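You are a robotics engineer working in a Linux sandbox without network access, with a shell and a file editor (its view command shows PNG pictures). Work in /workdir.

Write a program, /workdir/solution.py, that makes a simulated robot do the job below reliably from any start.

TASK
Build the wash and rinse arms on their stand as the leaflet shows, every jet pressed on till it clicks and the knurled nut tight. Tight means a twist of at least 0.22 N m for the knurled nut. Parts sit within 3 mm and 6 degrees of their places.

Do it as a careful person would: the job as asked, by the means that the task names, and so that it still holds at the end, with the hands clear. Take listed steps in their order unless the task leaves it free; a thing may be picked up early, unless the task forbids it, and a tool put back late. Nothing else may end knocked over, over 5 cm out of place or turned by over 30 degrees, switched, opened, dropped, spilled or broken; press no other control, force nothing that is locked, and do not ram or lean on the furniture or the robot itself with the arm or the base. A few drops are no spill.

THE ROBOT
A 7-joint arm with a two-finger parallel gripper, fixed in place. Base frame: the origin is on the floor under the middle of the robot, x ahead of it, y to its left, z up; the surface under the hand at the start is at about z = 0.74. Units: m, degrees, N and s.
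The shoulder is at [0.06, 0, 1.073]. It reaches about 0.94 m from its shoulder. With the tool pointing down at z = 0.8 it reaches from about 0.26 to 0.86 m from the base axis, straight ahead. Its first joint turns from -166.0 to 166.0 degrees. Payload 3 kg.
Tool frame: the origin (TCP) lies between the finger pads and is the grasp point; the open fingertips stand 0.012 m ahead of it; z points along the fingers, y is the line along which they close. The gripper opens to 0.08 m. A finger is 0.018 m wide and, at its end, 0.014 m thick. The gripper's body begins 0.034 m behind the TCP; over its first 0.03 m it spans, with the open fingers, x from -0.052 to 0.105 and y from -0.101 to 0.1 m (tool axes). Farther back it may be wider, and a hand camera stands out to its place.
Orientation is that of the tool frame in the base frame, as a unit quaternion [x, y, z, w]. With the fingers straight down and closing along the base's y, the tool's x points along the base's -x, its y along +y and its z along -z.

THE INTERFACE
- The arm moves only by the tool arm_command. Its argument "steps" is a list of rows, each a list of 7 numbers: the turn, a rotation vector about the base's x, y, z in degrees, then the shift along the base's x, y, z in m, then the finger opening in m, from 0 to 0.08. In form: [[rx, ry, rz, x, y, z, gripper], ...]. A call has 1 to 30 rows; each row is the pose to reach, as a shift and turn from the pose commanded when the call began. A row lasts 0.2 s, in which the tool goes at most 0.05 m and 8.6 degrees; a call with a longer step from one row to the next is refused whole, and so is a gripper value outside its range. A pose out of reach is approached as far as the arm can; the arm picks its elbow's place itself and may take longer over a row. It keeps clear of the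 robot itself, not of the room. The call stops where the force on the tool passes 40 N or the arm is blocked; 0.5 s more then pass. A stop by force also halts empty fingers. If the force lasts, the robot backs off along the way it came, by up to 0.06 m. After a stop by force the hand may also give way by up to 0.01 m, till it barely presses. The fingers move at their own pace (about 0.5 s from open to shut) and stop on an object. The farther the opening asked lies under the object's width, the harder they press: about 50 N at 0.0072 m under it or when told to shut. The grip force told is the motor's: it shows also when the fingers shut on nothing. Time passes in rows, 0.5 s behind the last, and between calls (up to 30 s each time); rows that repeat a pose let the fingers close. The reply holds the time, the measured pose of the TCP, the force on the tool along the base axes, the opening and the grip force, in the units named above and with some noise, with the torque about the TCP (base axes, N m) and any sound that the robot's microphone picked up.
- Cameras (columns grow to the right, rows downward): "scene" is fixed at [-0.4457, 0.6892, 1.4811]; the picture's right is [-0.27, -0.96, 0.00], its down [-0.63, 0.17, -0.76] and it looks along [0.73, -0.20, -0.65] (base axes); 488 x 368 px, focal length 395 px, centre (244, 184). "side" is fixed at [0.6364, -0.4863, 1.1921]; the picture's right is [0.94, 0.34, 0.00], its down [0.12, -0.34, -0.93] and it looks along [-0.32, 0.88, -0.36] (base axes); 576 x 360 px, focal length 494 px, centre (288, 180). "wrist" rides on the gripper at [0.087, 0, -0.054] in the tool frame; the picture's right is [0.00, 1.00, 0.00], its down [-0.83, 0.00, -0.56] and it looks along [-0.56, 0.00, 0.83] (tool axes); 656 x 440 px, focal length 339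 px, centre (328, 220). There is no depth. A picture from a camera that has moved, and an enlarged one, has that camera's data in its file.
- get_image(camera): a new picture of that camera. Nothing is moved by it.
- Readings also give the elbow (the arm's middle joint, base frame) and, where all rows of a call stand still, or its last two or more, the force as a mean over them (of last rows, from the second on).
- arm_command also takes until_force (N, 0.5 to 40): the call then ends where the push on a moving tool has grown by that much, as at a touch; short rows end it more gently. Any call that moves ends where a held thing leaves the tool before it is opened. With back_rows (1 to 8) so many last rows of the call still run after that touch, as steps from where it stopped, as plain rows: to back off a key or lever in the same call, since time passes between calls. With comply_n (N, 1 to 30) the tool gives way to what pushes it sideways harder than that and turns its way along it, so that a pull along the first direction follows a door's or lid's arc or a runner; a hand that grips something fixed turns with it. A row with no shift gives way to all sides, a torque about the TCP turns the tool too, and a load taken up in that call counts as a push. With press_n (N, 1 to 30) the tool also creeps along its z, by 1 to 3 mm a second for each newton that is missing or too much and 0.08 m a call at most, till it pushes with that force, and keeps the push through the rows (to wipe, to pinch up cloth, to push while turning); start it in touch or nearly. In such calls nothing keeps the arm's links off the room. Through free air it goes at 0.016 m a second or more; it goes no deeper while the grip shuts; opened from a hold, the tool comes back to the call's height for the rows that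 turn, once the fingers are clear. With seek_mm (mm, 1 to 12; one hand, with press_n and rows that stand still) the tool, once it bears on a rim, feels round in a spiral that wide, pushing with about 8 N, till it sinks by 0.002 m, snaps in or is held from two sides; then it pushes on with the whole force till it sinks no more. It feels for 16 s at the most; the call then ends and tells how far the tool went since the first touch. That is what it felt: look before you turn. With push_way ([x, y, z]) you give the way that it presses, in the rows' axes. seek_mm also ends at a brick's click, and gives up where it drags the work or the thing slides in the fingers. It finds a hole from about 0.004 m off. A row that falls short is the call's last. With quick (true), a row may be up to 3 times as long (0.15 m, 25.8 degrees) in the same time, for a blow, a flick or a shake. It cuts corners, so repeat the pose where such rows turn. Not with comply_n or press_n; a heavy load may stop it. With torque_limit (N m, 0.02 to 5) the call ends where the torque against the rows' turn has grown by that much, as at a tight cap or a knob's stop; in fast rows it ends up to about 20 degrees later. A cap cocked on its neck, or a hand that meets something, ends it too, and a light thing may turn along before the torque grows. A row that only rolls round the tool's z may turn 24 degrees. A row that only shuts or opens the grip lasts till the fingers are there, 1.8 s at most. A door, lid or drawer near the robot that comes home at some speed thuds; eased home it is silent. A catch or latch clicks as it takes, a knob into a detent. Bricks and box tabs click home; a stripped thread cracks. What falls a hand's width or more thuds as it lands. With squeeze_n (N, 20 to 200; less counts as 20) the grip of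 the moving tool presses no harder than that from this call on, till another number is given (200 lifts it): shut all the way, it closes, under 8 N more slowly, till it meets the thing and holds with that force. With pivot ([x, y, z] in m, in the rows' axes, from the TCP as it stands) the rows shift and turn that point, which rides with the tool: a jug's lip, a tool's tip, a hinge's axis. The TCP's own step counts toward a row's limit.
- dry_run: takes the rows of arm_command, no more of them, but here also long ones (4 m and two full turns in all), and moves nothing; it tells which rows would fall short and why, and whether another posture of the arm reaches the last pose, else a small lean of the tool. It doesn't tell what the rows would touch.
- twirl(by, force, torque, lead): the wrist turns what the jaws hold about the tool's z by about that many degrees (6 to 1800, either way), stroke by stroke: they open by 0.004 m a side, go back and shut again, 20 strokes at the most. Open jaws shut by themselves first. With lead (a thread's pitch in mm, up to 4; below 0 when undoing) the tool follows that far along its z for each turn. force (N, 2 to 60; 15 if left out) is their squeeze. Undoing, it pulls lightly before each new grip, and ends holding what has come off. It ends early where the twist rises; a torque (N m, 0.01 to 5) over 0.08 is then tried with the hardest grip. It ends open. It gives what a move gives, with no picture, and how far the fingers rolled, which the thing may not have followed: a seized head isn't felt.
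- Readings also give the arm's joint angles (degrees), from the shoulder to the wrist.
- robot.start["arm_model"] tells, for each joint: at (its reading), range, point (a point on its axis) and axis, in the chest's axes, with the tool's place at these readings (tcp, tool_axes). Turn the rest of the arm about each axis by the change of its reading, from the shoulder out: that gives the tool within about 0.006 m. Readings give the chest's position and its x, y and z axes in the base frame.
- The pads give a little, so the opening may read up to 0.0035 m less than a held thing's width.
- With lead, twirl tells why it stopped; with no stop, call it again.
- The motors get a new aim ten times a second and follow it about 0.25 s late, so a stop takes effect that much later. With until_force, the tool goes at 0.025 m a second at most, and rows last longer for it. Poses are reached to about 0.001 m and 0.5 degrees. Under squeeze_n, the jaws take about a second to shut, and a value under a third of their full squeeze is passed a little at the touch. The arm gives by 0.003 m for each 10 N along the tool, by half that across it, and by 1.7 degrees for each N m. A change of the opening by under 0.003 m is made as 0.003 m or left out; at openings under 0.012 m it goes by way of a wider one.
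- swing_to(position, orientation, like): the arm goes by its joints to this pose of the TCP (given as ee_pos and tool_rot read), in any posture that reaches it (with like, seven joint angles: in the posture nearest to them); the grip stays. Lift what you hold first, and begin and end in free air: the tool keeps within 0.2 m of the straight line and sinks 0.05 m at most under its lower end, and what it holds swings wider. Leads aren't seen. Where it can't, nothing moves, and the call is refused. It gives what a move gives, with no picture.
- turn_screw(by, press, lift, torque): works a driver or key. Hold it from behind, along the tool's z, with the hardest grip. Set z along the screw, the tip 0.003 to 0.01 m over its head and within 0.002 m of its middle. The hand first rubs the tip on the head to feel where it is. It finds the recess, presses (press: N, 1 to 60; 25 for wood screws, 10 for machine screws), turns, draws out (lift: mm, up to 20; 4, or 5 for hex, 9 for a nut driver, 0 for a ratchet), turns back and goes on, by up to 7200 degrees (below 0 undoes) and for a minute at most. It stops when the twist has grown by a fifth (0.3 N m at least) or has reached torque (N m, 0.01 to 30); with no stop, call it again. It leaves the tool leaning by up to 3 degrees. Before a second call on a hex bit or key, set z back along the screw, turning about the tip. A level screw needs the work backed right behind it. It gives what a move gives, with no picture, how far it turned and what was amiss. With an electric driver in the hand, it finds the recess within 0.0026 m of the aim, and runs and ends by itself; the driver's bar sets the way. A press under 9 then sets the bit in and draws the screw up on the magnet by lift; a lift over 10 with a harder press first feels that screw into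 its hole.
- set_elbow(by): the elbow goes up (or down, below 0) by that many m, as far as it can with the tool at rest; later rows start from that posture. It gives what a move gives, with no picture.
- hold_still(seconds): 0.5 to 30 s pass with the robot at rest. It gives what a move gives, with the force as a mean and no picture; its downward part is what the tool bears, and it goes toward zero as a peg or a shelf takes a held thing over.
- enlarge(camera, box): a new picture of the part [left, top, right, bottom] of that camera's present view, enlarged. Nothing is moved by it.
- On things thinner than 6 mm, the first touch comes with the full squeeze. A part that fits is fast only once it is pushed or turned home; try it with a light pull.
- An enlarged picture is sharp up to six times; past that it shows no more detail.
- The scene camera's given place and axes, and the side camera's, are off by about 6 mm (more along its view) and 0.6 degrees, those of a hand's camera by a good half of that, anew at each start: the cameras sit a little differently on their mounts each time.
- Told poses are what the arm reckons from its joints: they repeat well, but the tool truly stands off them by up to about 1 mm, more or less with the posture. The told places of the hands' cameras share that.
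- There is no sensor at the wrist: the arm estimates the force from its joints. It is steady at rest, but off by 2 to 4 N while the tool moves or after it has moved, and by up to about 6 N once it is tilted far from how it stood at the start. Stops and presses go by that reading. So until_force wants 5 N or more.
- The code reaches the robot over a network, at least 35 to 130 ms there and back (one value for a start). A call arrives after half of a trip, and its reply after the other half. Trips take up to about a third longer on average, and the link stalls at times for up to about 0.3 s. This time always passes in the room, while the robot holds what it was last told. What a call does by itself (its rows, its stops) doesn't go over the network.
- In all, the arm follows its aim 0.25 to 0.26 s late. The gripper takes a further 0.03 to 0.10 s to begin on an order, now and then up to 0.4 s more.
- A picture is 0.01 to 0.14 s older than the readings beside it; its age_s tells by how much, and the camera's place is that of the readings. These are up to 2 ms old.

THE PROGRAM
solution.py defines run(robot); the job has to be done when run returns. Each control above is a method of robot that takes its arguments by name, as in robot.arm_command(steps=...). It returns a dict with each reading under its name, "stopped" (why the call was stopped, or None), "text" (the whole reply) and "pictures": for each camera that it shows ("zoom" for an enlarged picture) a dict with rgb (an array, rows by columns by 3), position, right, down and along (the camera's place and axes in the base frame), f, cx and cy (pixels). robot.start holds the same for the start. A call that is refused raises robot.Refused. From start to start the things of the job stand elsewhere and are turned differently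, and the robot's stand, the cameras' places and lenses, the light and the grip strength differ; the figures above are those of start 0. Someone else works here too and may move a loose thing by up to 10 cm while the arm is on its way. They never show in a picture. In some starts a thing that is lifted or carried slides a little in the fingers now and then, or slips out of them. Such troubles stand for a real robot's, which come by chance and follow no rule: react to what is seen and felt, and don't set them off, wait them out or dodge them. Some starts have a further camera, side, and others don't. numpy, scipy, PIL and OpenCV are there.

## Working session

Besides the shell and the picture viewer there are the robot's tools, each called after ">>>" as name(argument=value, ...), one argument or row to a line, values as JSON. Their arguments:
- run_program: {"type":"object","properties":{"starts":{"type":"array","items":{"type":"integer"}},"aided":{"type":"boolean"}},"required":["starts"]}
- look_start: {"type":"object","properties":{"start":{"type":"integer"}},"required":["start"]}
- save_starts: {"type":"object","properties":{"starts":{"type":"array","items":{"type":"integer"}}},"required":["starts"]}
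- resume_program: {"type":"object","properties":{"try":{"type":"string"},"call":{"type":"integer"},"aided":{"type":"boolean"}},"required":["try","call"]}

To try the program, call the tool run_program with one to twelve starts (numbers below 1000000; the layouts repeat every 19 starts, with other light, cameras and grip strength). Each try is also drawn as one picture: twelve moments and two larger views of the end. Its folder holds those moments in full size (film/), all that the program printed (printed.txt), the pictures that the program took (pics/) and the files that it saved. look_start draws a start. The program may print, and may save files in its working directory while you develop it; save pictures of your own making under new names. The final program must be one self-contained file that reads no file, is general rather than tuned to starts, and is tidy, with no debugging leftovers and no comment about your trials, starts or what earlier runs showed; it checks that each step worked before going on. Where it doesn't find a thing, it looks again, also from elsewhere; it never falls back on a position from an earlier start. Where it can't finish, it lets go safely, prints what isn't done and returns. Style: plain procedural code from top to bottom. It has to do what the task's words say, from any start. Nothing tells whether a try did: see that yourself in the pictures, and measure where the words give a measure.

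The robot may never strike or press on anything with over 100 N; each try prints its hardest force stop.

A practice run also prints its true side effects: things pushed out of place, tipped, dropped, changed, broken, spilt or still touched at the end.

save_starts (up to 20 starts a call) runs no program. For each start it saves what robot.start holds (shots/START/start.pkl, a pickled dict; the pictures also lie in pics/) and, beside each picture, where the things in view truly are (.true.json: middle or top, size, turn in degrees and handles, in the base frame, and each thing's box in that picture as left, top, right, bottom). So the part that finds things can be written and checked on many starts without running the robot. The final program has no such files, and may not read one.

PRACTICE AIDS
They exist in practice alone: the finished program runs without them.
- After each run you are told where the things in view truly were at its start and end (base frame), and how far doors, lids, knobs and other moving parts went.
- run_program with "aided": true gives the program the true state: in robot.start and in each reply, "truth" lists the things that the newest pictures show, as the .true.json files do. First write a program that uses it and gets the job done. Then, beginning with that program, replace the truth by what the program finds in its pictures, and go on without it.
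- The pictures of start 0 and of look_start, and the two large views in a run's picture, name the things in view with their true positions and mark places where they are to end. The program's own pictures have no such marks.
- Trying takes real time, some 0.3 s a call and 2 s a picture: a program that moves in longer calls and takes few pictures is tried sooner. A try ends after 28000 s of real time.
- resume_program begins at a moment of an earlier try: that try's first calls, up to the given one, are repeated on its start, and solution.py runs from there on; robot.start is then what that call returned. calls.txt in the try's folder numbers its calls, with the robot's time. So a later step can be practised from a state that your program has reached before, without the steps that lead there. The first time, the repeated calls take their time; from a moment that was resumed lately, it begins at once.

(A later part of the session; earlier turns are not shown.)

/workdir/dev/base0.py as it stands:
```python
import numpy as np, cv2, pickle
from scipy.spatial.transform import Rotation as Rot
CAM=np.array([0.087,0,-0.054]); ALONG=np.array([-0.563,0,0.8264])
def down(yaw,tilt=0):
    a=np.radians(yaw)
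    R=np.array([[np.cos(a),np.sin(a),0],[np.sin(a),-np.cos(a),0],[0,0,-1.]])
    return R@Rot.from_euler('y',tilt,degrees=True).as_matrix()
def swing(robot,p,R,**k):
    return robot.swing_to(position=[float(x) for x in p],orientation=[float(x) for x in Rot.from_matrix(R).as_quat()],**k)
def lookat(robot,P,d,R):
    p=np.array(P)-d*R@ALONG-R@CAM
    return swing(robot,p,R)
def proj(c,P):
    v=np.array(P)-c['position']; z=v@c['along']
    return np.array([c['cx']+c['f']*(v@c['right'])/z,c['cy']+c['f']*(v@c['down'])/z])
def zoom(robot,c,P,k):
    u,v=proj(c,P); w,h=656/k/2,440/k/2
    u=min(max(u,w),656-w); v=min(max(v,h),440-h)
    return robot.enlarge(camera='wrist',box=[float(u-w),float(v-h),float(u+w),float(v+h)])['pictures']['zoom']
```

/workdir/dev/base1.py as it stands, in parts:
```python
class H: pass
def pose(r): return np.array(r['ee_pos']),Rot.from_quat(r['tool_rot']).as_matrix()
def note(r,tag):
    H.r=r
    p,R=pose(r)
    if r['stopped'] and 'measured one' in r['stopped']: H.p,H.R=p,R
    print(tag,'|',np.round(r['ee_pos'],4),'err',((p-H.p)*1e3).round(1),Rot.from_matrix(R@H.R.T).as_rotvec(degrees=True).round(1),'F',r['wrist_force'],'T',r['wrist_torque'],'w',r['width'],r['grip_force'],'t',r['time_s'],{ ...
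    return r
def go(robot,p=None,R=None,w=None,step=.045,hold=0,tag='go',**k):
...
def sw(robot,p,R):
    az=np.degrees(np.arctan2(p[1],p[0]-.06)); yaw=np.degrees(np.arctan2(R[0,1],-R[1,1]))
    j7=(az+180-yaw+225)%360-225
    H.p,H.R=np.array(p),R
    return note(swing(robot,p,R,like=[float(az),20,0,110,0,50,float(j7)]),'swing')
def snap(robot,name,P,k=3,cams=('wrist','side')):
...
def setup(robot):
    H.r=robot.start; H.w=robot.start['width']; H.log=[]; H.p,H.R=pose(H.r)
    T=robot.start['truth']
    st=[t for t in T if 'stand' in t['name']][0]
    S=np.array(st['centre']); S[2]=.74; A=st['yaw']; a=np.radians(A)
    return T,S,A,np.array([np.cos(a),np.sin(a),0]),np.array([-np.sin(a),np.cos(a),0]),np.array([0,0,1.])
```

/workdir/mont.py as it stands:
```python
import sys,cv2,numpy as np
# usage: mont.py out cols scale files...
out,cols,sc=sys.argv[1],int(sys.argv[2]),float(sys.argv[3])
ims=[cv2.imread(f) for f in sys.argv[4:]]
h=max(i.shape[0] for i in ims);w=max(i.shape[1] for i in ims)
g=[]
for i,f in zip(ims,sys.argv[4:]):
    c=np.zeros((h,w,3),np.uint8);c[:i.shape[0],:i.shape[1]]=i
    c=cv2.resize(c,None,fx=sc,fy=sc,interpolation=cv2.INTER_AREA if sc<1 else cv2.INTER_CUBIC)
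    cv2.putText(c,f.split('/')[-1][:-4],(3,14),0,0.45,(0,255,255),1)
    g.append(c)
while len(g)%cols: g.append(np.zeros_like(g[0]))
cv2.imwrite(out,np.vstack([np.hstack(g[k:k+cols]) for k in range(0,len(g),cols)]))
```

```bash
cd /workdir/runs/009_start13 && cut -c1-250 printed.txt | sed -e "s/the force on the tool changed.*got/FORCE/" | head -110; python3 ../../mont.py ../../tmp/a.png 4 0.75 2?c_j_wrist.png 3?_b_wrist.png 34_b_side.png 4?_l_wrist.png 44_l_side.png 5*wrist.png 6*_n_*.png 60_n3.png
```

```text
go | [0.3537 0.4054 0.8902] err [-0.3 -0.6  0.2] [ 0.4  0.2 -0.1] F [-0.2, 0.0, 1.2] T [-0.07, -0.04, 0.12] w 0.0337 0.0 t 123.6 {}
swing | [0.1087 0.5573 0.8823] err [0.7 0.3 0.3] [-0.1  0.   0. ] F [0.0, 0.0, 0.7] T [0.17, -0.01, 0.18] w 0.0337 0.0 t 125.9 {}
go | [0.1087 0.5568 0.792 ] err [ 0.7 -0.2  0. ] [-0.1  0.   0. ] F [-0.2, 0.3, 1.4] T [-0.09, 0.0, 0.11] w 0.0337 0.1 t 127.0 {}
go | [0.1078 0.557  0.7626] err [-0.2  0.   0.6] [-0.1  0.   0. ] F [0.8, 0.3, 1.8] T [0.14, 0.09, 0.13] w 0.0337 0.1 t 128.5 {}
go | [0.1078 0.557  0.7626] err [-0.2  0.   0.6] [-0.1  0.   0. ] F [0.6, 0.2, 1.7] T [0.14, 0.09, 0.12] w 0.0165 36.2 t 129.9 {'mean force': [0.72, 0.24, 1.69]}
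go | [0.1078 0.5571 0.8819] err [-0.2  0.1 -0.1] [-0.1 -0.1  0. ] F [0.1, 1.2, -0.1] T [-0.09, 0.0, 0.11] w 0.0165 36.1 t 131.0 {}
swing | [0.39   0.376  0.8702] err [-0.   0.2  0.2] [ 0.1 -0.  -0.3] F [-0.8, 1.9, 0.6] T [-0.12, 0.07, 0.22] w 0.0165 36.4 t 136.5 {}
go | [0.3905 0.3761 0.8181] err [0.5 0.3 0.1] [-0.1  0.   0.1] F [0.3, 0.2, 1.4] T [0.04, -0.06, 0.0] w 0.0165 35.9 t 137.5 {}
go | [0.3903 0.376  0.8183] err [0.3 0.2 0.3] [-0.1  0.   0.1] F [0.3, 0.1, 1.3] T [0.06, -0.06, -0.02] w 0.0165 36.1 t 138.6 {'mean force': [0.33, 0.15, 1.29]}
go | [0.3911 0.3757 0.8115] err [ 1.1 -0.1  0. ] [-0.1  0.   0.1] F [-0.3, -0.3, 1.0] T [0.1, 0.0, 0.19] w 0.0165 36.2 t 140.3 {'stopped in row 6': "the force on the tool changed by as much as was asked; the commanded pose now lies on the row's line,
push | [0.3906 0.3756 0.8114] err [ 0.6 -0.2  0.9] [-0.1 -0.1  0.1] F [2.0, -1.7, 3.0] T [0.15, 0.0, 0.2] w 0.0165 36.1 t 141.2 {}
push | [0.3903 0.3754 0.8093] err [ 0.3 -0.4 -0.2] [-0.1  0.   0.1] F [0.7, -0.7, 0.2] T [0.12, 0.06, 0.16] w 0.0165 35.7 t 142.2 {}
push | [0.3904 0.3756 0.8083] err [ 0.4 -0.2 -0.2] [-0.1  0.   0.1] F [1.0, -0.2, 0.1] T [0.09, 0.09, 0.15] w 0.0165 35.9 t 143.1 {}
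push | [0.3904 0.3756 0.8084] err [ 0.4 -0.2  0.9] [-0.1  0.   0.1] F [0.4, -0.2, 0.1] T [0.11, 0.08, 0.15] w 0.0165 36.5 t 144.1 {}
push | [0.3904 0.3755 0.8066] err [ 0.4 -0.3  0.1] [-0.1  0.   0.1] F [0.3, -0.1, 0.0] T [0.09, 0.09, 0.18] w 0.0165 35.9 t 145.0 {}
push | [0.3906 0.3755 0.8064] err [ 0.6 -0.3  0.9] [-0.1  0.   0.1] F [0.4, -0.1, 2.0] T [0.03, 0.07, 0.19] w 0.0165 35.6 t 146.0 {}
push | [0.3905 0.3755 0.8063] err [ 0.5 -0.3  1.8] [0.  0.  0.1] F [2.0, -0.9, 4.5] T [0.02, 0.07, 0.16] w 0.0165 35.5 t 146.9 {}
push | [0.3905 0.3756 0.8062] err [ 0.5 -0.2  2.7] [0.  0.  0.1] F [1.7, -1.6, 6.7] T [0.02, 0.09, 0.16] w 0.0165 36.0 t 147.8 {}
push | [0.3906 0.3757 0.8062] err [ 0.6 -0.1  3.7] [0.  0.  0.1] F [1.1, -2.0, 9.2] T [0.0, 0.08, 0.18] w 0.0165 35.6 t 148.8 {}
push | [0.3908 0.3759 0.8063] err [0.8 0.1 4.8] [0.  0.  0.1] F [0.4, -2.9, 11.4] T [0.02, 0.07, 0.17] w 0.0165 35.9 t 149.8 {}
push | [0.3908 0.3759 0.8063] err [0.8 0.1 5.8] [ 0.1 -0.   0.1] F [0.5, -2.9, 11.4] T [0.0, 0.09, 0.18] w 0.0165 36.5 t 150.7 {}
push | [0.3908 0.3752 0.8055] err [ 0.8 -0.6  6. ] [0.  0.  0.1] F [0.3, -4.7, 13.2] T [0.01, 0.08, 0.16] w 0.0165 35.9 t 151.6 {'heard': 'snap'}
pull | [0.3908 0.3752 0.8055] err [ 0.8 -0.6  4. ] [0.  0.  0.1] F [0.8, -2.9, 9.9] T [0.07, 0.05, 0.16] w 0.0165 35.6 t 152.8 {}
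go | [0.3906 0.3751 0.8056] err [ 0.6 -0.7  4.1] [-0.1  0.1  0.1] F [0.0, -0.2, -0.2] T [0.08, -0.01, 0.16] w 0.0343 0.0 t 154.4 {'mean force': [-0.1, -0.13, 0.01]}
go | [0.3895 0.3759 0.88  ] err [-0.5  0.1  0. ] [-0.1  0.1  0.1] F [0.8, -0.3, -0.1] T [0.11, 0.12, 0.07] w 0.0343 0.0 t 155.4 {}
swing | [0.1039 0.49   0.8823] err [-0.1  0.   0.3] [-0.3 -0.   0.1] F [-0.5, 0.2, 0.7] T [0.12, -0.07, 0.08] w 0.0343 0.1 t 161.0 {}
go | [0.1041 0.4908 0.7927] err [0.1 0.8 0.7] [-0.1  0.   0. ] F [-0.6, -1.0, 0.8] T [0.25, -0.14, 0.26] w 0.0343 0.0 t 161.9 {}
go | [0.1039 0.49   0.7624] err [-0.1  0.   0.4] [0. 0. 0.] F [-1.0, -0.2, 0.7] T [0.02, -0.19, 0.21] w 0.0343 0.0 t 162.6 {}
go | [0.1039 0.4899 0.7623] err [-0.1 -0.1  0.3] [-0.  -0.1  0. ] F [-0.7, -0.3, 0.8] T [0.02, -0.13, 0.21] w 0.0167 31.0 t 164.0 {'mean force': [-0.73, -0.33, 0.65]}
go | [0.1045 0.4896 0.8821] err [ 0.5 -0.4  0.1] [-0.1  0.   0. ] F [0.0, 0.3, 0.8] T [0.15, -0.01, -0.01] w 0.0167 30.4 t 165.1 {}
swing | [0.441  0.333  0.8705] err [ 0.4 -0.4  0.5] [ 0.2 -0.1 -0.1] F [-0.2, 0.6, 0.5] T [-0.15, -0.11, 0.05] w 0.0167 30.5 t 170.8 {}
go | [0.4406 0.3336 0.8181] err [0.  0.2 0.1] [ 0.2 -0.1 -0.1] F [0.2, 0.3, 1.5] T [0.0, -0.08, 0.19] w 0.0167 30.6 t 171.7 {}
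go | [0.4406 0.3333 0.8179] err [ 0.  -0.1 -0.1] [ 0.2 -0.1 -0.1] F [-0.1, 0.0, 1.3] T [-0.03, -0.06, 0.18] w 0.0167 30.6 t 172.9 {'mean force': [-0.09, 0.1, 1.31]}
go | [0.4407 0.3336 0.8059] err [0.1 0.2 0. ] [ 0.1  0.1 -0.1] F [-0.5, 0.0, 1.6] T [-0.08, -0.01, 0.17] w 0.0167 30.5 t 175.0 {'stopped in row 8': "the force on the tool changed by as much as was asked; the commanded pose now lies on the row's line,
push | [0.4408 0.3336 0.8059] err [0.2 0.2 1. ] [ 0.2 -0.1 -0.1] F [-0.5, -0.5, 3.4] T [-0.03, -0.01, 0.16] w 0.0167 30.6 t 175.9 {}
push | [0.441  0.3337 0.8058] err [0.4 0.3 1.9] [ 0.2 -0.1 -0.1] F [-1.1, -0.7, 5.9] T [-0.08, 0.01, 0.12] w 0.0167 30.6 t 176.9 {}
push | [0.4411 0.3338 0.8058] err [0.5 0.4 2.9] [ 0.2 -0.1 -0.1] F [-1.6, -1.6, 8.5] T [-0.06, 0.04, 0.15] w 0.0165 30.2 t 177.8 {}
push | [0.4412 0.3338 0.8058] err [0.6 0.4 3.9] [ 0.2 -0.1 -0.1] F [-2.8, -2.2, 11.0] T [-0.08, 0.05, 0.17] w 0.0165 30.2 t 178.8 {}
push | [0.4411 0.3338 0.8059] err [0.5 0.4 5. ] [ 0.3 -0.1 -0.1] F [-2.5, -0.8, 12.9] T [-0.05, 0.06, 0.16] w 0.0165 30.4 t 179.7 {}
push | [0.4411 0.3338 0.8059] err [0.5 0.4 6. ] [ 0.2 -0.2 -0.1] F [-1.9, -3.5, 15.5] T [-0.1, 0.04, 0.17] w 0.0165 30.5 t 180.7 {}
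push | [0.4412 0.3339 0.8059] err [0.6 0.5 7. ] [ 0.2 -0.2 -0.1] F [-2.7, -4.1, 18.0] T [-0.1, 0.05, 0.17] w 0.0165 30.3 t 181.6 {}
push | [0.4412 0.3339 0.8058] err [0.6 0.5 7.9] [ 0.4 -0.3 -0.1] F [-2.6, -2.4, 19.6] T [-0.07, 0.07, 0.14] w 0.0165 30.4 t 182.6 {}
push | [0.4413 0.3339 0.8057] err [0.7 0.5 8.8] [ 0.4 -0.3 -0.1] F [-3.5, -3.0, 22.1] T [-0.08, 0.06, 0.15] w 0.0165 30.8 t 183.5 {}
push | [0.4413 0.3339 0.8055] err [0.7 0.5 9.6] [ 0.4 -0.3 -0.1] F [-4.1, -3.5, 24.3] T [-0.08, 0.05, 0.14] w 0.0165 30.1 t 184.5 {}
push | [0.4415 0.3336 0.8051] err [ 0.9  0.2 10.2] [ 0.4 -0.3 -0.1] F [-4.7, -4.2, 26.6] T [-0.09, 0.08, 0.13] w 0.0165 30.4 t 185.4 {}
push | [0.4415 0.3336 0.8051] err [ 0.9  0.2 11.2] [ 0.4 -0.3 -0.1] F [-4.8, -4.2, 26.5] T [-0.08, 0.08, 0.14] w 0.0165 30.3 t 186.4 {}
pull | [0.4415 0.3336 0.8051] err [0.9 0.2 9.2] [ 0.4 -0.3 -0.1] F [-4.2, -3.6, 24.8] T [-0.08, 0.09, 0.14] w 0.0165 30.1 t 187.6 {}
go | [0.4416 0.3338 0.8045] err [1.  0.4 8.6] [ 0.4 -0.3 -0.1] F [-1.0, 0.6, 0.3] T [-0.02, -0.01, 0.11] w 0.0337 0.1 t 189.4 {'mean force': [-1.11, 0.46, 0.7]}
go | [0.4404 0.3329 0.8798] err [-0.2 -0.5 -0.2] [-0.1 -0.2 -0.2] F [-0.5, 0.7, 0.4] T [0.1, -0.1, 0.04] w 0.0337 0.0 t 190.3 {}
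swing | [0.1911 0.5391 0.882 ] err [0.1 0.1 0. ] [ 0.  -0.3  0.1] F [1.0, -0.1, 1.2] T [0.09, 0.12, 0.06] w 0.0337 0.1 t 195.9 {}
go | [0.1905 0.5387 0.7924] err [-0.5 -0.3  0.4] [ 0.1 -0.1  0.2] F [0.3, -0.2, 1.4] T [0.13, 0.06, 0.08] w 0.0337 0.1 t 197.0 {}
go | [0.1921 0.5389 0.7619] err [ 1.1 -0.1 -0.1] [ 0.1 -0.1  0.1] F [0.6, 0.5, 1.7] T [0.02, -0.01, 0.13] w 0.0337 0.1 t 197.7 {}
go | [0.1912 0.5391 0.7621] err [0.2 0.1 0.1] [ 0.  -0.3  0.2] F [0.9, 0.4, 1.3] T [0.07, 0.0, 0.08] w 0.0167 37.3 t 199.1 {'mean force': [0.84, 0.57, 1.42]}
go | [0.1908 0.5392 0.8825] err [-0.2  0.2  0.5] [ 0.1 -0.1  0.2] F [-0.7, -0.1, 0.3] T [0.18, -0.02, 0.07] w 0.0167 37.7 t 200.2 {}
swing | [0.4673 0.3111 0.8698] err [-0.1  0.2 -0.2] [ 0.1  0.1 -0.2] F [0.8, 1.4, 0.3] T [-0.1, 0.17, 0.14] w 0.0167 37.4 t 205.7 {}
go | [0.4672 0.311  0.8179] err [-0.2  0.1 -0.1] [ 0.1  0.1 -0.2] F [-0.1, -0.2, 1.1] T [-0.03, 0.05, 0.14] w 0.0167 37.5 t 206.7 {}
go | [0.4671 0.3108 0.8181] err [-0.3 -0.1  0.1] [ 0.1  0.1 -0.2] F [-0.1, -0.4, 0.9] T [-0.03, 0.05, 0.13] w 0.0167 37.6 t 207.8 {'mean force': [-0.2, -0.33, 0.92]}
go | [0.4674 0.3104 0.8043] err [ 0.  -0.5  0. ] [ 0.1  0.1 -0.2] F [0.7, 0.3, 0.9] T [0.09, -0.05, 0.13] w 0.0167 37.5 t 210.1 {'stopped in row 9': "the force on the tool changed by as much as was asked; the commanded pose now lies on the row's line
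push | [0.4675 0.3104 0.8041] err [ 0.1 -0.5  0.8] [ 0.1  0.1 -0.2] F [0.8, 0.1, 3.2] T [0.04, -0.02, 0.14] w 0.0167 37.7 t 211.1 {}
push | [0.4675 0.3104 0.8041] err [ 0.1 -0.5  1.8] [ 0.   0.1 -0.2] F [0.0, -0.5, 6.4] T [0.03, 0.03, 0.16] w 0.0167 37.0 t 212.0 {}
push | [0.4675 0.3105 0.8041] err [ 0.1 -0.4  2.8] [ 0.2  0.2 -0.2] F [-0.8, -1.1, 8.6] T [0.05, 0.08, 0.16] w 0.0167 37.6 t 213.0 {}
push | [0.4676 0.3105 0.8041] err [ 0.2 -0.4  3.8] [ 0.2  0.2 -0.2] F [-1.2, -1.6, 11.0] T [0.02, 0.1, 0.16] w 0.0167 37.7 t 213.9 {}
push | [0.4677 0.3106 0.8041] err [ 0.3 -0.3  4.8] [ 0.2  0.2 -0.2] F [-2.2, -2.1, 13.4] T [-0.01, 0.09, 0.15] w 0.0167 37.4 t 214.8 {}
push | [0.4677 0.3106 0.8041] err [ 0.3 -0.3  5.8] [ 0.   0.1 -0.1] F [-2.9, -2.7, 16.1] T [-0.01, 0.07, 0.19] w 0.0167 37.7 t 215.8 {}
push | [0.4678 0.3107 0.8041] err [ 0.4 -0.2  6.8] [ 0.1  0.1 -0.1] F [-3.5, -3.2, 18.2] T [-0.02, 0.11, 0.21] w 0.0167 37.5 t 216.7 {}
push | [0.4679 0.3108 0.8041] err [ 0.5 -0.1  7.8] [ 0.1  0.1 -0.1] F [-2.0, -3.8, 20.4] T [-0.02, 0.1, 0.22] w 0.0167 37.5 t 217.7 {}
push | [0.4679 0.3108 0.804 ] err [ 0.5 -0.1  8.7] [ 0.2 -0.1 -0.1] F [-2.6, -4.6, 22.8] T [-0.01, 0.09, 0.21] w 0.0167 37.8 t 218.6 {}
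push | [0.468  0.3108 0.8041] err [ 0.6 -0.1  9.8] [ 0.2 -0.2 -0.1] F [-3.3, -5.0, 24.8] T [0.0, 0.09, 0.25] w 0.0167 37.4 t 219.6 {}
push | [0.4681 0.3109 0.8041] err [ 0.7  0.  10.8] [ 0.2 -0.2  0. ] F [-4.1, -5.6, 27.5] T [0.01, 0.09, 0.23] w 0.0167 38.3 t 220.5 {}
push | [0.4682 0.311  0.804 ] err [ 0.8  0.1 11.7] [ 0.2 -0.2  0. ] F [-4.6, -6.1, 29.6] T [-0.03, 0.05, 0.22] w 0.0167 38.0 t 221.5 {}
pull | [0.4682 0.311  0.804 ] err [0.8 0.1 9.7] [ 0.2 -0.3 -0.1] F [-3.3, -2.9, 24.4] T [-0.01, -0.02, 0.21] w 0.0167 36.9 t 222.7 {}
go | [0.4681 0.3109 0.804 ] err [0.7 0.  9.7] [ 0.1 -0.3 -0.1] F [0.7, 0.3, 0.5] T [-0.04, -0.02, 0.05] w 0.0339 0.1 t 224.4 {'mean force': [0.68, 0.27, 0.97]}
go | [0.4672 0.3111 0.8801] err [-0.2  0.2  0.1] [-0.1  0.  -0.1] F [1.1, 0.3, 0.9] T [0.13, 0.04, 0.09] w 0.0339 0.1 t 225.3 {}
swing | [0.5765 0.4632 0.8792] err [-0.5  0.2  0.2] [-0.1  0.2 -0.1] F [0.3, -0.2, 0.2] T [0.14, 0.05, 0.12] w 0.0339 0.1 t 228.2 {}
go | [0.5768 0.4631 0.7994] err [-0.2  0.1  0.4] [-0.1  0.2 -0. ] F [-0.9, -0.5, 1.0] T [0.08, -0.06, 0.05] w 0.0449 0.0 t 229.3 {}
go | [0.577  0.4631 0.7593] err [0.  0.1 0.3] [-0.1  0.2 -0. ] F [-0.6, -0.1, 0.4] T [0.12, -0.01, -0.01] w 0.0449 0.0 t 230.4 {}
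go | [0.577  0.4628 0.759 ] err [ 0.  -0.2  0. ] [-0.1  0.2 -0. ] F [-0.8, -0.1, 0.9] T [0.08, 0.03, 0.04] w 0.0253 38.7 t 231.7 {'mean force': [-0.68, -0.19, 0.79]}
go | [0.5765 0.4626 0.899 ] err [-0.5 -0.4  0. ] [-0.1  0.3 -0. ] F [-1.8, -1.0, 0.3] T [0.1, -0.14, 0.18] w 0.0253 39.2 t 233.3 {}
go | [0.3535 0.4062 0.9008] err [-0.5  0.2  0.8] [ 0.1  0.  -0.1] F [0.7, 0.1, 0.8] T [0.13, -0.02, 0.11] w 0.0253 39.3 t 235.2 {}
go | [0.3538 0.406  0.8668] err [-0.2  0.  -0.2] [ 0.   0.  -0.1] F [-0.8, 0.0, 1.3] T [0.13, -0.15, 0.2] w 0.0253 39.1 t 236.3 {'mean force': [-0.47, 0.36, 0.77]}
go | [0.3542 0.4059 0.8518] err [ 0.2 -0.1 -0.2] [ 0.   0.  -0.1] F [-0.8, 0.3, 1.0] T [0.07, -0.05, 0.1] w 0.0253 39.1 t 237.9 {}
go | [0.3539 0.406  0.8138] err [-0.1  0.  -0.2] [ 0.  -0.1 -0.1] F [0.1, 1.5, 1.8] T [-0.08, 0.07, 0.12] w 0.0253 38.9 t 240.0 {}
go | [0.3539 0.4059 0.8138] err [-0.1 -0.1 -0.2] [ 0.   0.  -0.1] F [0.3, 1.3, 1.9] T [-0.06, 0.1, 0.12] w 0.0451 0.0 t 241.4 {'mean force': [0.24, 1.34, 1.87]}
go | [0.3543 0.4055 0.9002] err [ 0.3 -0.5  0.2] [ 0.  -0.1  0.1] F [-0.2, 0.0, 1.1] T [0.0, -0.01, 0.13] w 0.0451 0.1 t 242.3 {}
swing | [0.6089 0.1255 0.9033] err [-0.7  0.9  0.3] [-0.1 -0.  -0. ] F [0.6, -0.2, 0.6] T [0.18, 0.1, 0.12] w 0.0451 0.1 t 244.5 {}
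go | [0.61   0.1246 0.803 ] err [ 0.4 -0.   0. ] [-0.1 -0.  -0. ] F [-0.6, 0.0, 1.0] T [0.09, -0.11, 0.09] w 0.0451 0.0 t 246.4 {}
go | [0.6104 0.125  0.7636] err [0.8 0.4 0.6] [-0.1 -0.  -0. ] F [-0.3, -0.6, 0.2] T [0.05, -0.01, -0.05] w 0.0451 0.1 t 247.4 {}
go | [0.6096 0.1247 0.7631] err [-0.   0.1  0.1] [-0.1 -0.  -0. ] F [0.3, -0.1, 0.0] T [0.08, 0.02, 0.08] w 0.0216 39.3 t 248.7 {'mean force': [0.05, -0.08, 0.17]}
go | [0.6092 0.1244 0.9027] err [-0.4 -0.2 -0.3] [-0.1  0.1 -0.1] F [-0.6, -0.7, -0.3] T [0.11, 0.03, 0.06] w 0.0216 39.0 t 250.0 {}
still | [0.6096 0.1243 0.9031] err [-0.  -0.3  0.1] [-0.1 -0.  -0.1] F [0.0, -0.5, 0.3] T [0.11, 0.07, 0.07] w 0.0216 38.8 t 251.6 {'mean force': [-0.02, -0.42, 0.03]}
go | [0.3761 0.4327 0.9003] err [-0.4 -0.1  0.3] [-0.  -0.3  0.1] F [-0.2, -0.4, -0.3] T [0.06, 0.03, 0.1] w 0.0216 39.8 t 254.2 {}
go | [0.3764 0.4324 0.8633] err [-0.1 -0.4  0.3] [-0.1 -0.2 -0.1] F [0.1, -1.1, 0.8] T [0.27, -0.06, 0.06] w 0.0216 39.2 t 255.3 {'mean force': [0.29, -0.58, 0.23]}
go | [0.3764 0.4327 0.8509] err [-0.1 -0.1 -0.1] [-0.1 -0.2 -0.1] F [0.2, -0.3, 0.9] T [0.14, -0.14, 0.24] w 0.0216 39.0 t 257.0 {}
go | [0.3766 0.4324 0.8278] err [ 0.1 -0.4  0. ] [-0.2 -0.2  0.1] F [0.5, 0.1, 2.6] T [0.03, -0.01, 0.24] w 0.0216 38.9 t 259.3 {'stopped in row 7': "the force on the tool changed by as much as was asked; the commanded pose now lies on the row's line
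go | [0.3766 0.4325 0.8279] err [ 0.1 -0.3  0.1] [-0.2 -0.2  0.1] F [0.7, 0.7, 2.1] T [0.0, -0.02, 0.22] w 0.0447 0.0 t 260.7 {'mean force': [0.75, 0.54, 2.24]}
go | [0.3759 0.4333 0.9077] err [-0.6  0.5 -0.1] [-0.1 -0.2  0.1] F [0.4, -0.6, 0.3] T [0.14, -0.01, -0.02] w 0.0447 0.1 t 261.6 {}
swing | [0.621  0.3695 0.8788] err [-1.   1.5  0.3] [-0.   0.1  0.2] F [-1.1, 0.8, 1.4] T [-0.11, -0.19, 0.06] w 0.0447 0.1 t 264.0 {}
go | [0.6223 0.3677 0.7987] err [ 0.3 -0.3  0.2] [-0.   0.1  0.2] F [0.3, 0.4, 1.2] T [-0.14, 0.07, 0.11] w 0.0546 0.0 t 265.7 {}
go | [0.6221 0.368  0.765 ] err [0.1 0.  0.5] [-0.   0.1  0.2] F [0.4, 0.2, 0.6] T [0.0, 0.03, -0.04] w 0.0546 0.0 t 266.5 {}
go | [0.6218 0.3676 0.7645] err [-0.2 -0.4  0. ] [-0.   0.1  0.2] F [0.3, 0.0, 0.4] T [0.0, 0.06, 0.0] w 0.0348 39.0 t 267.8 {'mean force': [0.34, 0.12, 0.56]}
go | [0.6218 0.3678 0.909 ] err [-0.2 -0.2  0.5] [-0.1  0.2  0.2] F [-0.3, 0.2, 0.4] T [0.09, -0.01, -0.02] w 0.0348 39.1 t 269.4 {}
go | [0.3539 0.4053 0.89  ] err [-0.1 -0.7  0. ] [-0.1 -0.2  0.1] F [-0.4, -0.6, 0.9] T [0.19, -0.06, 0.17] w 0.0348 39.0 t 271.4 {}
go | [0.3538 0.4056 0.8551] err [-0.2 -0.4  0.1] [ 0.  -0.1  0.1] F [-0.3, 0.1, 1.3] T [-0.01, -0.05, 0.03] w 0.0348 39.0 t 272.5 {'mean force': [-0.14, 0.22, 0.85]}
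go | [0.3544 0.4055 0.8431] err [ 0.4 -0.5  0.1] [ 0.  -0.1  0.1] F [-0.7, 0.6, 1.0] T [0.03, -0.07, 0.24] w 0.0348 39.0 t 273.9 {}
go | [0.3545 0.4056 0.8398] err [ 0.5 -0.4  0.3] [ 0.  -0.1  0.1] F [0.3, 0.4, 1.2] T [-0.01, 0.07, 0.15] w 0.0348 39.0 t 274.6 {}
go | [0.3545 0.4055 0.8398] err [ 0.5 -0.5  0.3] [ 0.  -0.1  0.1] F [-0.1, 0.4, 1.4] T [0.0, 0.05, 0.15] w 0.0548 0.1 t 275.7 {'mean force': [0.01, 0.29, 1.21]}
go | [0.3536 0.4051 0.9003] err [-0.4 -0.9  0.3] [ 0.  -0.1  0.1] F [-1.1, -0.2, 2.2] T [0.13, -0.05, 0.03] w 0.0548 0.0 t 276.9 {}
swing | [0.5432 0.1965 0.9467] err [0.1 0.7 0.1] [-0. -0. -0.] F [-1.5, -0.7, 1.1] T [0.17, -0.02, 0.13] w 0.0548 0.0 t 279.6 {}
[0.43266435 0.2127076  0.757     ]
swing | [0.4594 0.2438 0.8234] err [ 0.3 -0.5 -0.2] [-0. -0. -0.] F [0.9, -0.6, 1.8] T [0.08, 0.31, -0.04] w 0.0548 0.0 t 281.8 {}
```

View /workdir/tmp/a.png

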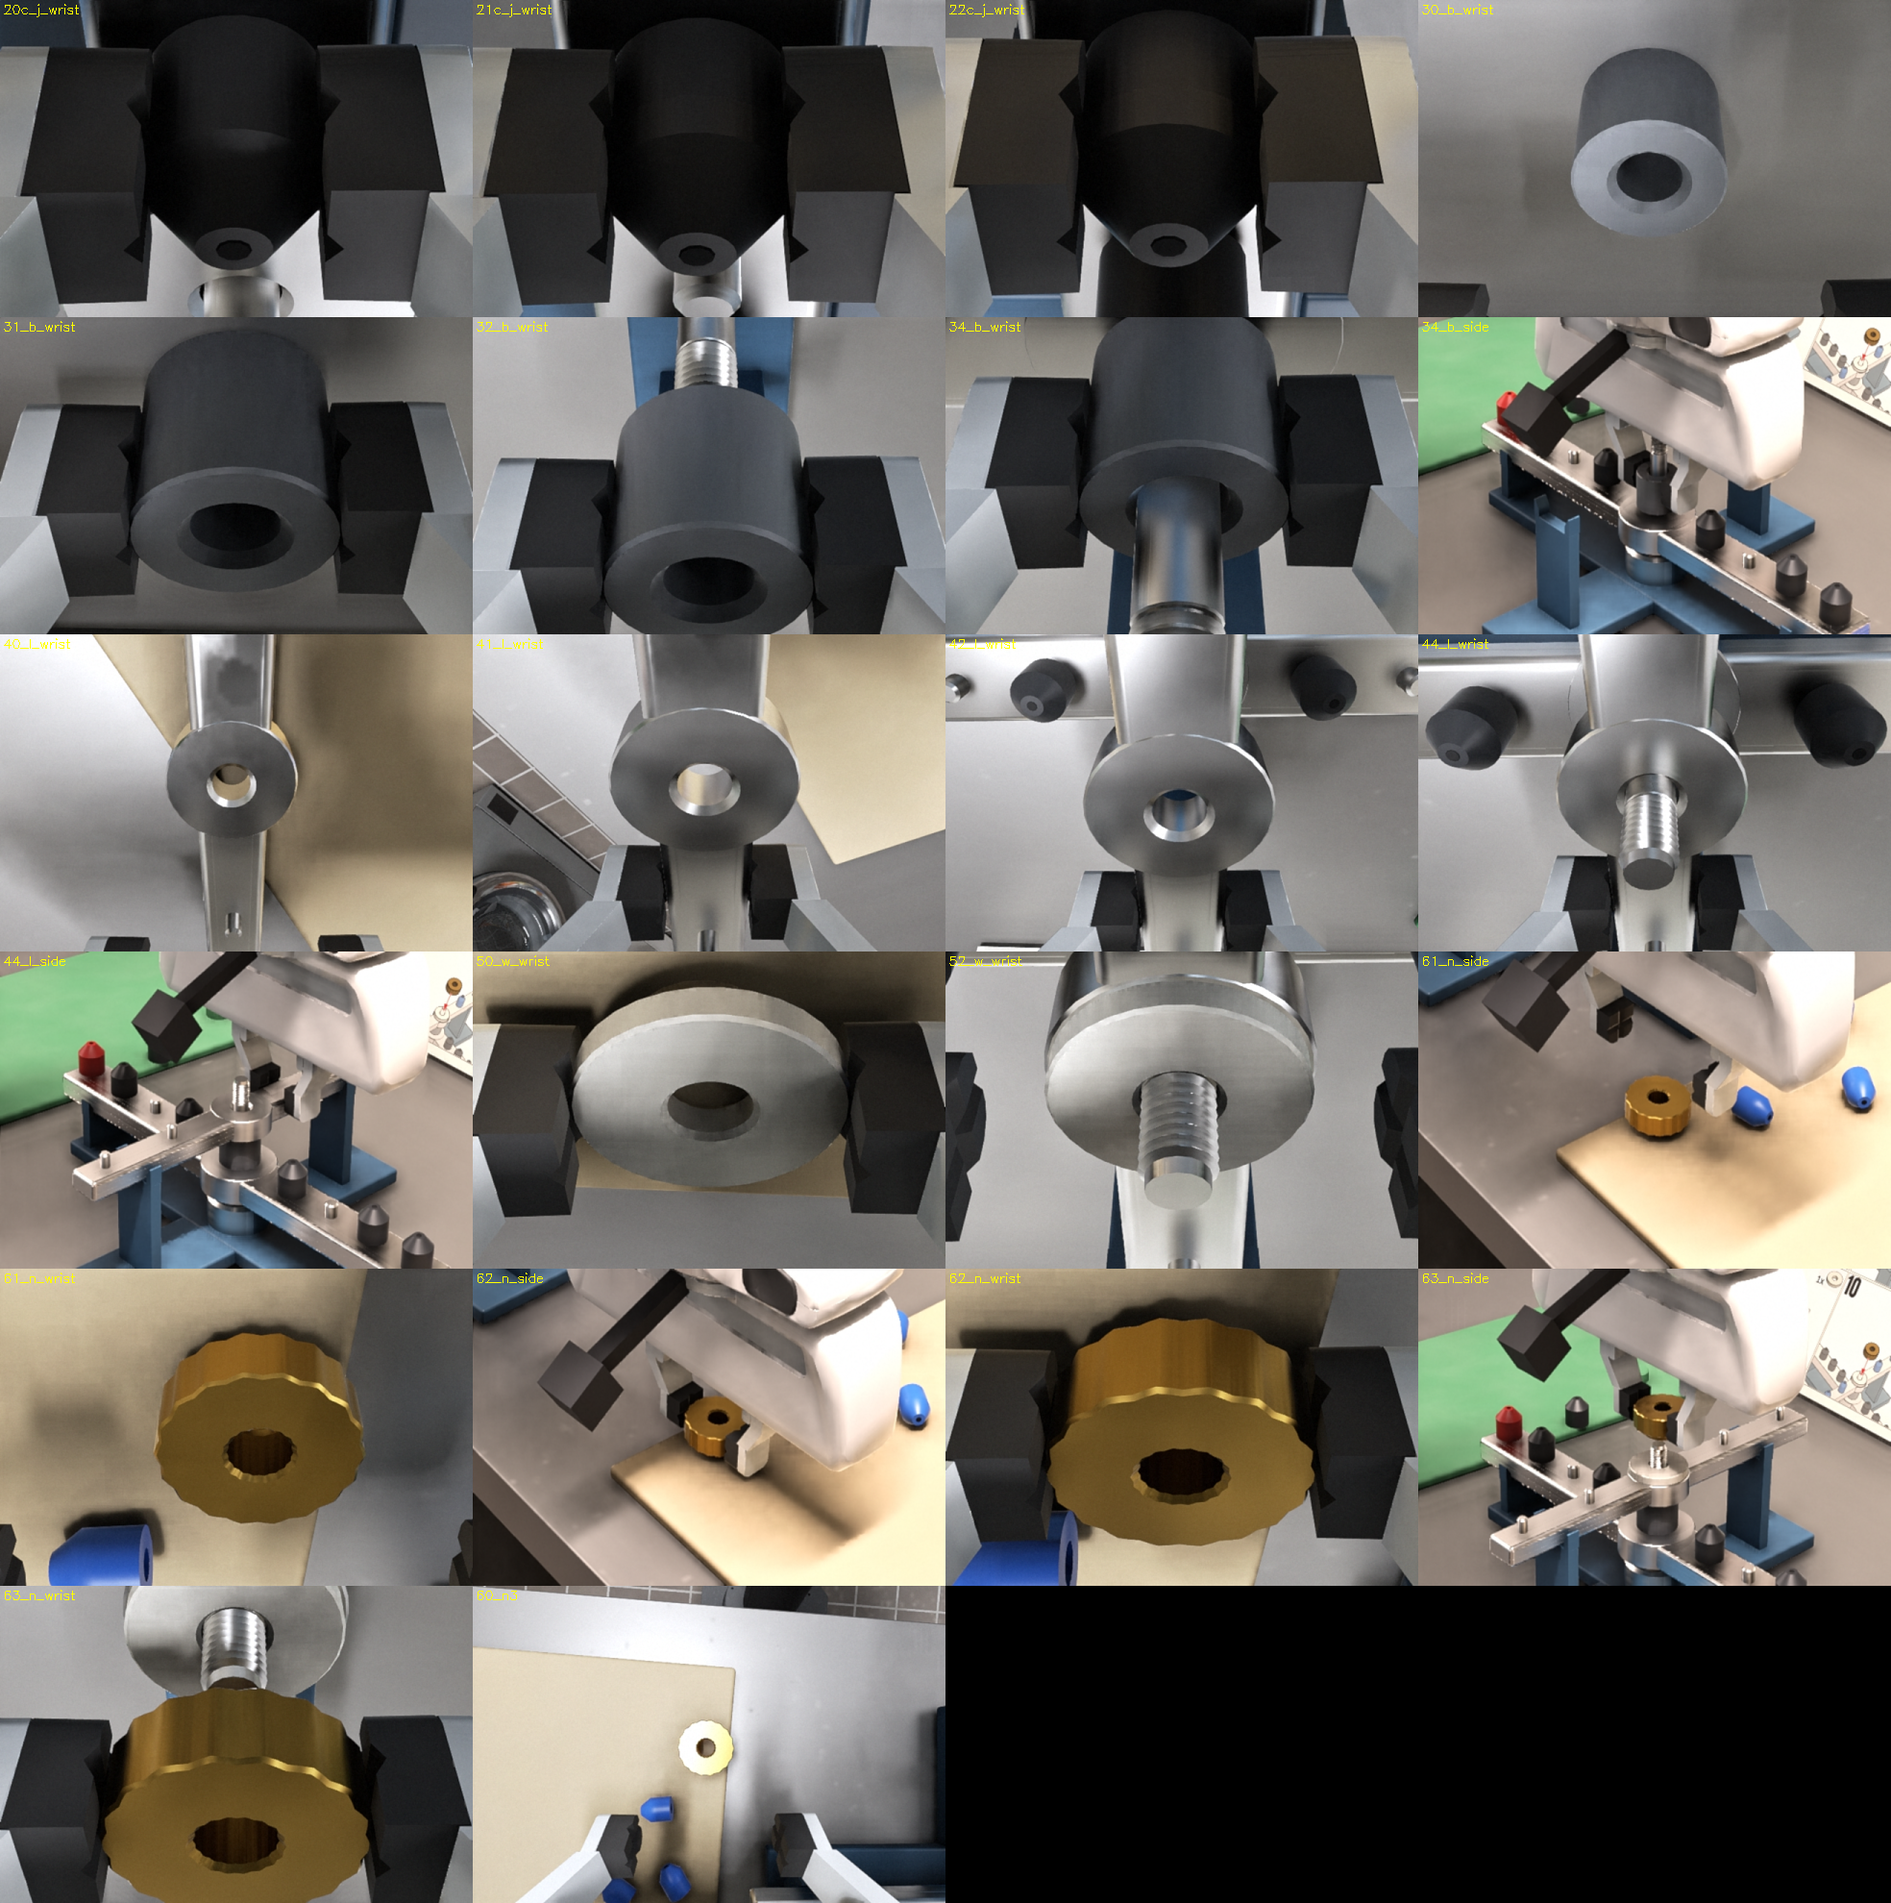

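```bash
cd /workdir && grep -n heard runs/009_start13/printed.txt | cut -c1-60; tail -3 runs/009_start13/calls.txt; cat > dev/x8.py <<'EOF'
def run(robot):
    T,S,A,ex,ey,ez=setup(robot); H.w=.025
    H.p=S+.125*ez
    r=go(robot,S+.105*ez,until_force=6,step=.002); snap(robot,'70_n',S+.1*ez)
    for i in range(8):
        r=robot.twirl(by=720 if i else 360,force=15,torque=0.35,lead=1.5); H.p,H.R=pose(r); note(r,'twirl'); print(r['text'][r['text'].find('chest axes'):]); snap(robot,f'7{i+1}_n',S+.1*ez)
        if r['stopped']: break
    H.w=r['width']
    go(robot,w=.025,hold=2)
    for k in range(6):
        go(robot,R=H.R@Rot.from_euler('z',2,degrees=True).as_matrix(),hold=2,tag='twist')
    go(robot,w=.05,hold=2)
    go(robot,S+.16*ez)
    for i,x in enumerate((-.047,-.148,.113)):
        t=min([t for t in T if 'jet' in t['name']],key=lambda t:np.linalg.norm(t['centre']-(S+x*ex+.06*ez)))
        N=np.array(t['centre']); R=down(A+(180 if x<0 else 0))
        sw(robot,N+.09*ez,R); go(robot,w=0,hold=2); go(robot,N+.027*ez)
        r=go(robot,N+.015*ez,R,until_force=5,step=.001)
        for k in range(14):
            if 'heard' in r: break
            r=go(robot,H.p-.001*ez,hold=1,tag='push')
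        go(robot,N+.09*ez)
EOF
cat dev/base0.py dev/base1.py dev/x8.py > solution.py
```

```text
22:push | [0.3908 0.3752 0.8055] err [ 0.8 -0.6  6. ] [0.  0
342 291.3 s enlarge
343 291.4 s get_image
344 291.4 s enlarge
```

>>> resume_program(
  try="009_start13",
  call=344,
  aided=true,
)

```text
start 13: the program ran to its end; ended at 586 s after 87 calls; force stops 0; side effects: none; picture: runs/010_start13/film.png
truly, at the start (base frame, m): spray arm stand middle [0.354, 0.406, 0.792], turned -40.0 degrees; thrust washer middle [0.297, 0.693, 0.758], turned -45.0 degrees; long wash arm middle [0.122, 0.691, 0.76], turned 45.0 degrees; spacer bush middle [0.577, 0.463, 0.751], turned 141.0 degrees; short rinse arm middle [0.576, 0.115, 0.758], turned 16.0 degrees; thrust washer middle [0.622, 0.368, 0.758], turned -45.0 degrees; black wash jet middle [0.108, 0.556, 0.757], turned 28.0 degrees; black wash jet middle [0.191, 0.539, 0.757], turned 172.0 degrees; black wash jet middle [0.185, 0.66, 0.757], turned -142.0 degrees; black wash jet middle [0.105, 0.602, 0.757], turned -37.0 degrees; black wash jet middle [0.264, 0.614, 0.757], turned 142.0 degrees; black wash jet middle [0.104, 0.49, 0.757], turned -104.0 degrees; red drive jet middle [0.079, 0.794, 0.749], turned -40.0 degrees; red drive jet middle [0.237, 0.726, 0.757], turned 70.0 degrees; blue rinse jet middle [0.488, 0.227, 0.756], turned 145.0 degrees; blue rinse jet middle [0.528, 0.314, 0.756], turned 78.0 degrees
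truly, at the end (base frame, m): spray arm stand middle [0.353, 0.406, 0.792], turned -40.0 degrees; thrust washer middle [0.353, 0.406, 0.772], turned -56.0 degrees; long wash arm middle [0.353, 0.406, 0.787], turned 140.0 degrees; spacer bush middle [0.353, 0.406, 0.802], turned 139.0 degrees; short rinse arm middle [0.354, 0.406, 0.823], turned 50.0 degrees; thrust washer middle [0.354, 0.406, 0.828], turned -46.0 degrees; black wash jet middle [0.389, 0.376, 0.8], turned -151.0 degrees; black wash jet middle [0.467, 0.312, 0.8], turned -8.0 degrees; black wash jet middle [0.266, 0.478, 0.801], turned -145.0 degrees; black wash jet middle [0.317, 0.436, 0.801], turned -35.0 degrees; black wash jet middle [0.265, 0.614, 0.757], turned 142.0 degrees; black wash jet middle [0.44, 0.334, 0.8], turned 74.0 degrees; red drive jet middle [0.079, 0.794, 0.749], turned -40.0 degrees; red drive jet middle [0.239, 0.5, 0.801], turned 70.0 degrees; blue rinse jet middle [0.487, 0.225, 0.756], turned -126.0 degrees; blue rinse jet middle [0.531, 0.314, 0.756], turned -7.0 degrees
] err [-0.1 -0.7  0. ] [0.2 0.2 0. ] F [-0.1, 0.2, 1.3] T [0.07, -0.14, 0.06] w 0.0 28.1 t 563.3 {}
swing | [0.4413 0.3347 0.892 ] err [ 0.3 -0.3  0. ] [-0.1 -0.1 -0.1] F [0.1, -0.9, -0.1] T [0.14, 0.04, 0.24] w 0.0 27.2 t 568.8 {}
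go | [0.4411 0.3348 0.8919] err [ 0.1 -0.2 -0.1] [-0.1 -0.1 -0.1] F [0.1, -1.0, -0.1] T [0.12, 0.03, 0.22] w 0.0 27.6 t 569.9 {'mean force': [0.16, -0.82, -0.19]}
go | [0.4416 0.3354 0.8294] err [0.6 0.4 0.4] [-0.1 -0.1 -0.1] F [-0.4, -1.2, 0.7] T [0.12, -0.01, 0.18] w 0.0 28.2 t 570.9 {}
go | [0.441  0.3354 0.8237] err [0.  0.4 0. ] [-0.1 -0.1 -0.1] F [-0.3, -0.7, 1.6] T [0.09, 0.09, 0.26] w 0.0 28.5 t 573.0 {'stopped in row 8': "the force on the tool changed by as much as was asked; the commanded pose now lies on the row's line, as far along as the tool got"}
push | [0.4411 0.3349 0.8235] err [ 0.1 -0.1  0.8] [-0.1 -0.1 -0.1] F [-0.5, -0.3, 4.3] T [0.05, 0.13, 0.2] w 0.0 28.0 t 574.0 {}
push | [0.4413 0.335  0.8234] err [0.3 0.  1.7] [-0.1 -0.1 -0.1] F [-0.7, -0.7, 6.4] T [0.06, 0.16, 0.2] w 0.0 27.6 t 574.9 {}
push | [0.4414 0.3353 0.8234] err [0.4 0.3 2.7] [-0.1 -0.1 -0.1] F [-1.5, -1.1, 8.8] T [0.04, 0.15, 0.21] w 0.0 27.4 t 575.9 {}
push | [0.4415 0.3354 0.8233] err [0.5 0.4 3.6] [-0.1 -0.1 -0.1] F [-2.3, -2.1, 11.2] T [0.04, 0.17, 0.22] w 0.0 27.5 t 576.8 {}
push | [0.4415 0.3353 0.8232] err [0.5 0.3 4.5] [-0.2 -0.2 -0.1] F [-2.6, -0.6, 13.2] T [0.01, 0.15, 0.19] w 0.0 28.1 t 577.8 {}
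push | [0.4417 0.3355 0.8233] err [0.7 0.5 5.6] [-0.1 -0.1 -0.1] F [-3.7, -3.0, 15.8] T [-0.01, 0.2, 0.19] w 0.0 27.7 t 578.7 {}
push | [0.4417 0.3354 0.8232] err [0.7 0.4 6.5] [-0.2 -0.2 -0.1] F [-4.0, -1.8, 17.9] T [0.0, 0.21, 0.15] w 0.0 27.4 t 579.6 {}
push | [0.4417 0.3354 0.8232] err [0.7 0.4 7.5] [-0.2 -0.2 -0.1] F [-4.0, -1.7, 17.8] T [-0.02, 0.19, 0.19] w 0.0 28.0 t 580.6 {}
push | [0.4419 0.3355 0.8231] err [0.9 0.5 8.4] [-0.2 -0.2 -0.1] F [-4.4, -1.8, 20.1] T [-0.04, 0.21, 0.2] w 0.0 28.1 t 581.5 {}
push | [0.442  0.3358 0.8229] err [1.  0.8 9.2] [-0.1 -0.2 -0.1] F [-3.0, -2.7, 21.8] T [-0.05, 0.21, 0.19] w 0.0 27.6 t 582.5 {}
push | [0.4422 0.336  0.8228] err [ 1.2  1.  10.1] [-0.1 -0.3 -0.1] F [-2.7, -2.6, 23.4] T [-0.07, 0.19, 0.17] w 0.0 28.2 t 583.4 {}
push | [0.4419 0.336  0.8223] err [ 0.9  1.  10.6] [-0.1 -0.3 -0.1] F [-4.7, -4.1, 26.1] T [-0.04, 0.25, 0.21] w 0.0 28.1 t 584.4 {'heard': 'snap'}
go | [0.4408 0.3347 0.8919] err [-0.2 -0.3 -0.1] [-0.1 -0.1 -0.1] F [-0.3, -0.2, 0.8] T [0.05, -0.02, 0.11] w 0.0 28.1 t 585.5 {}
```

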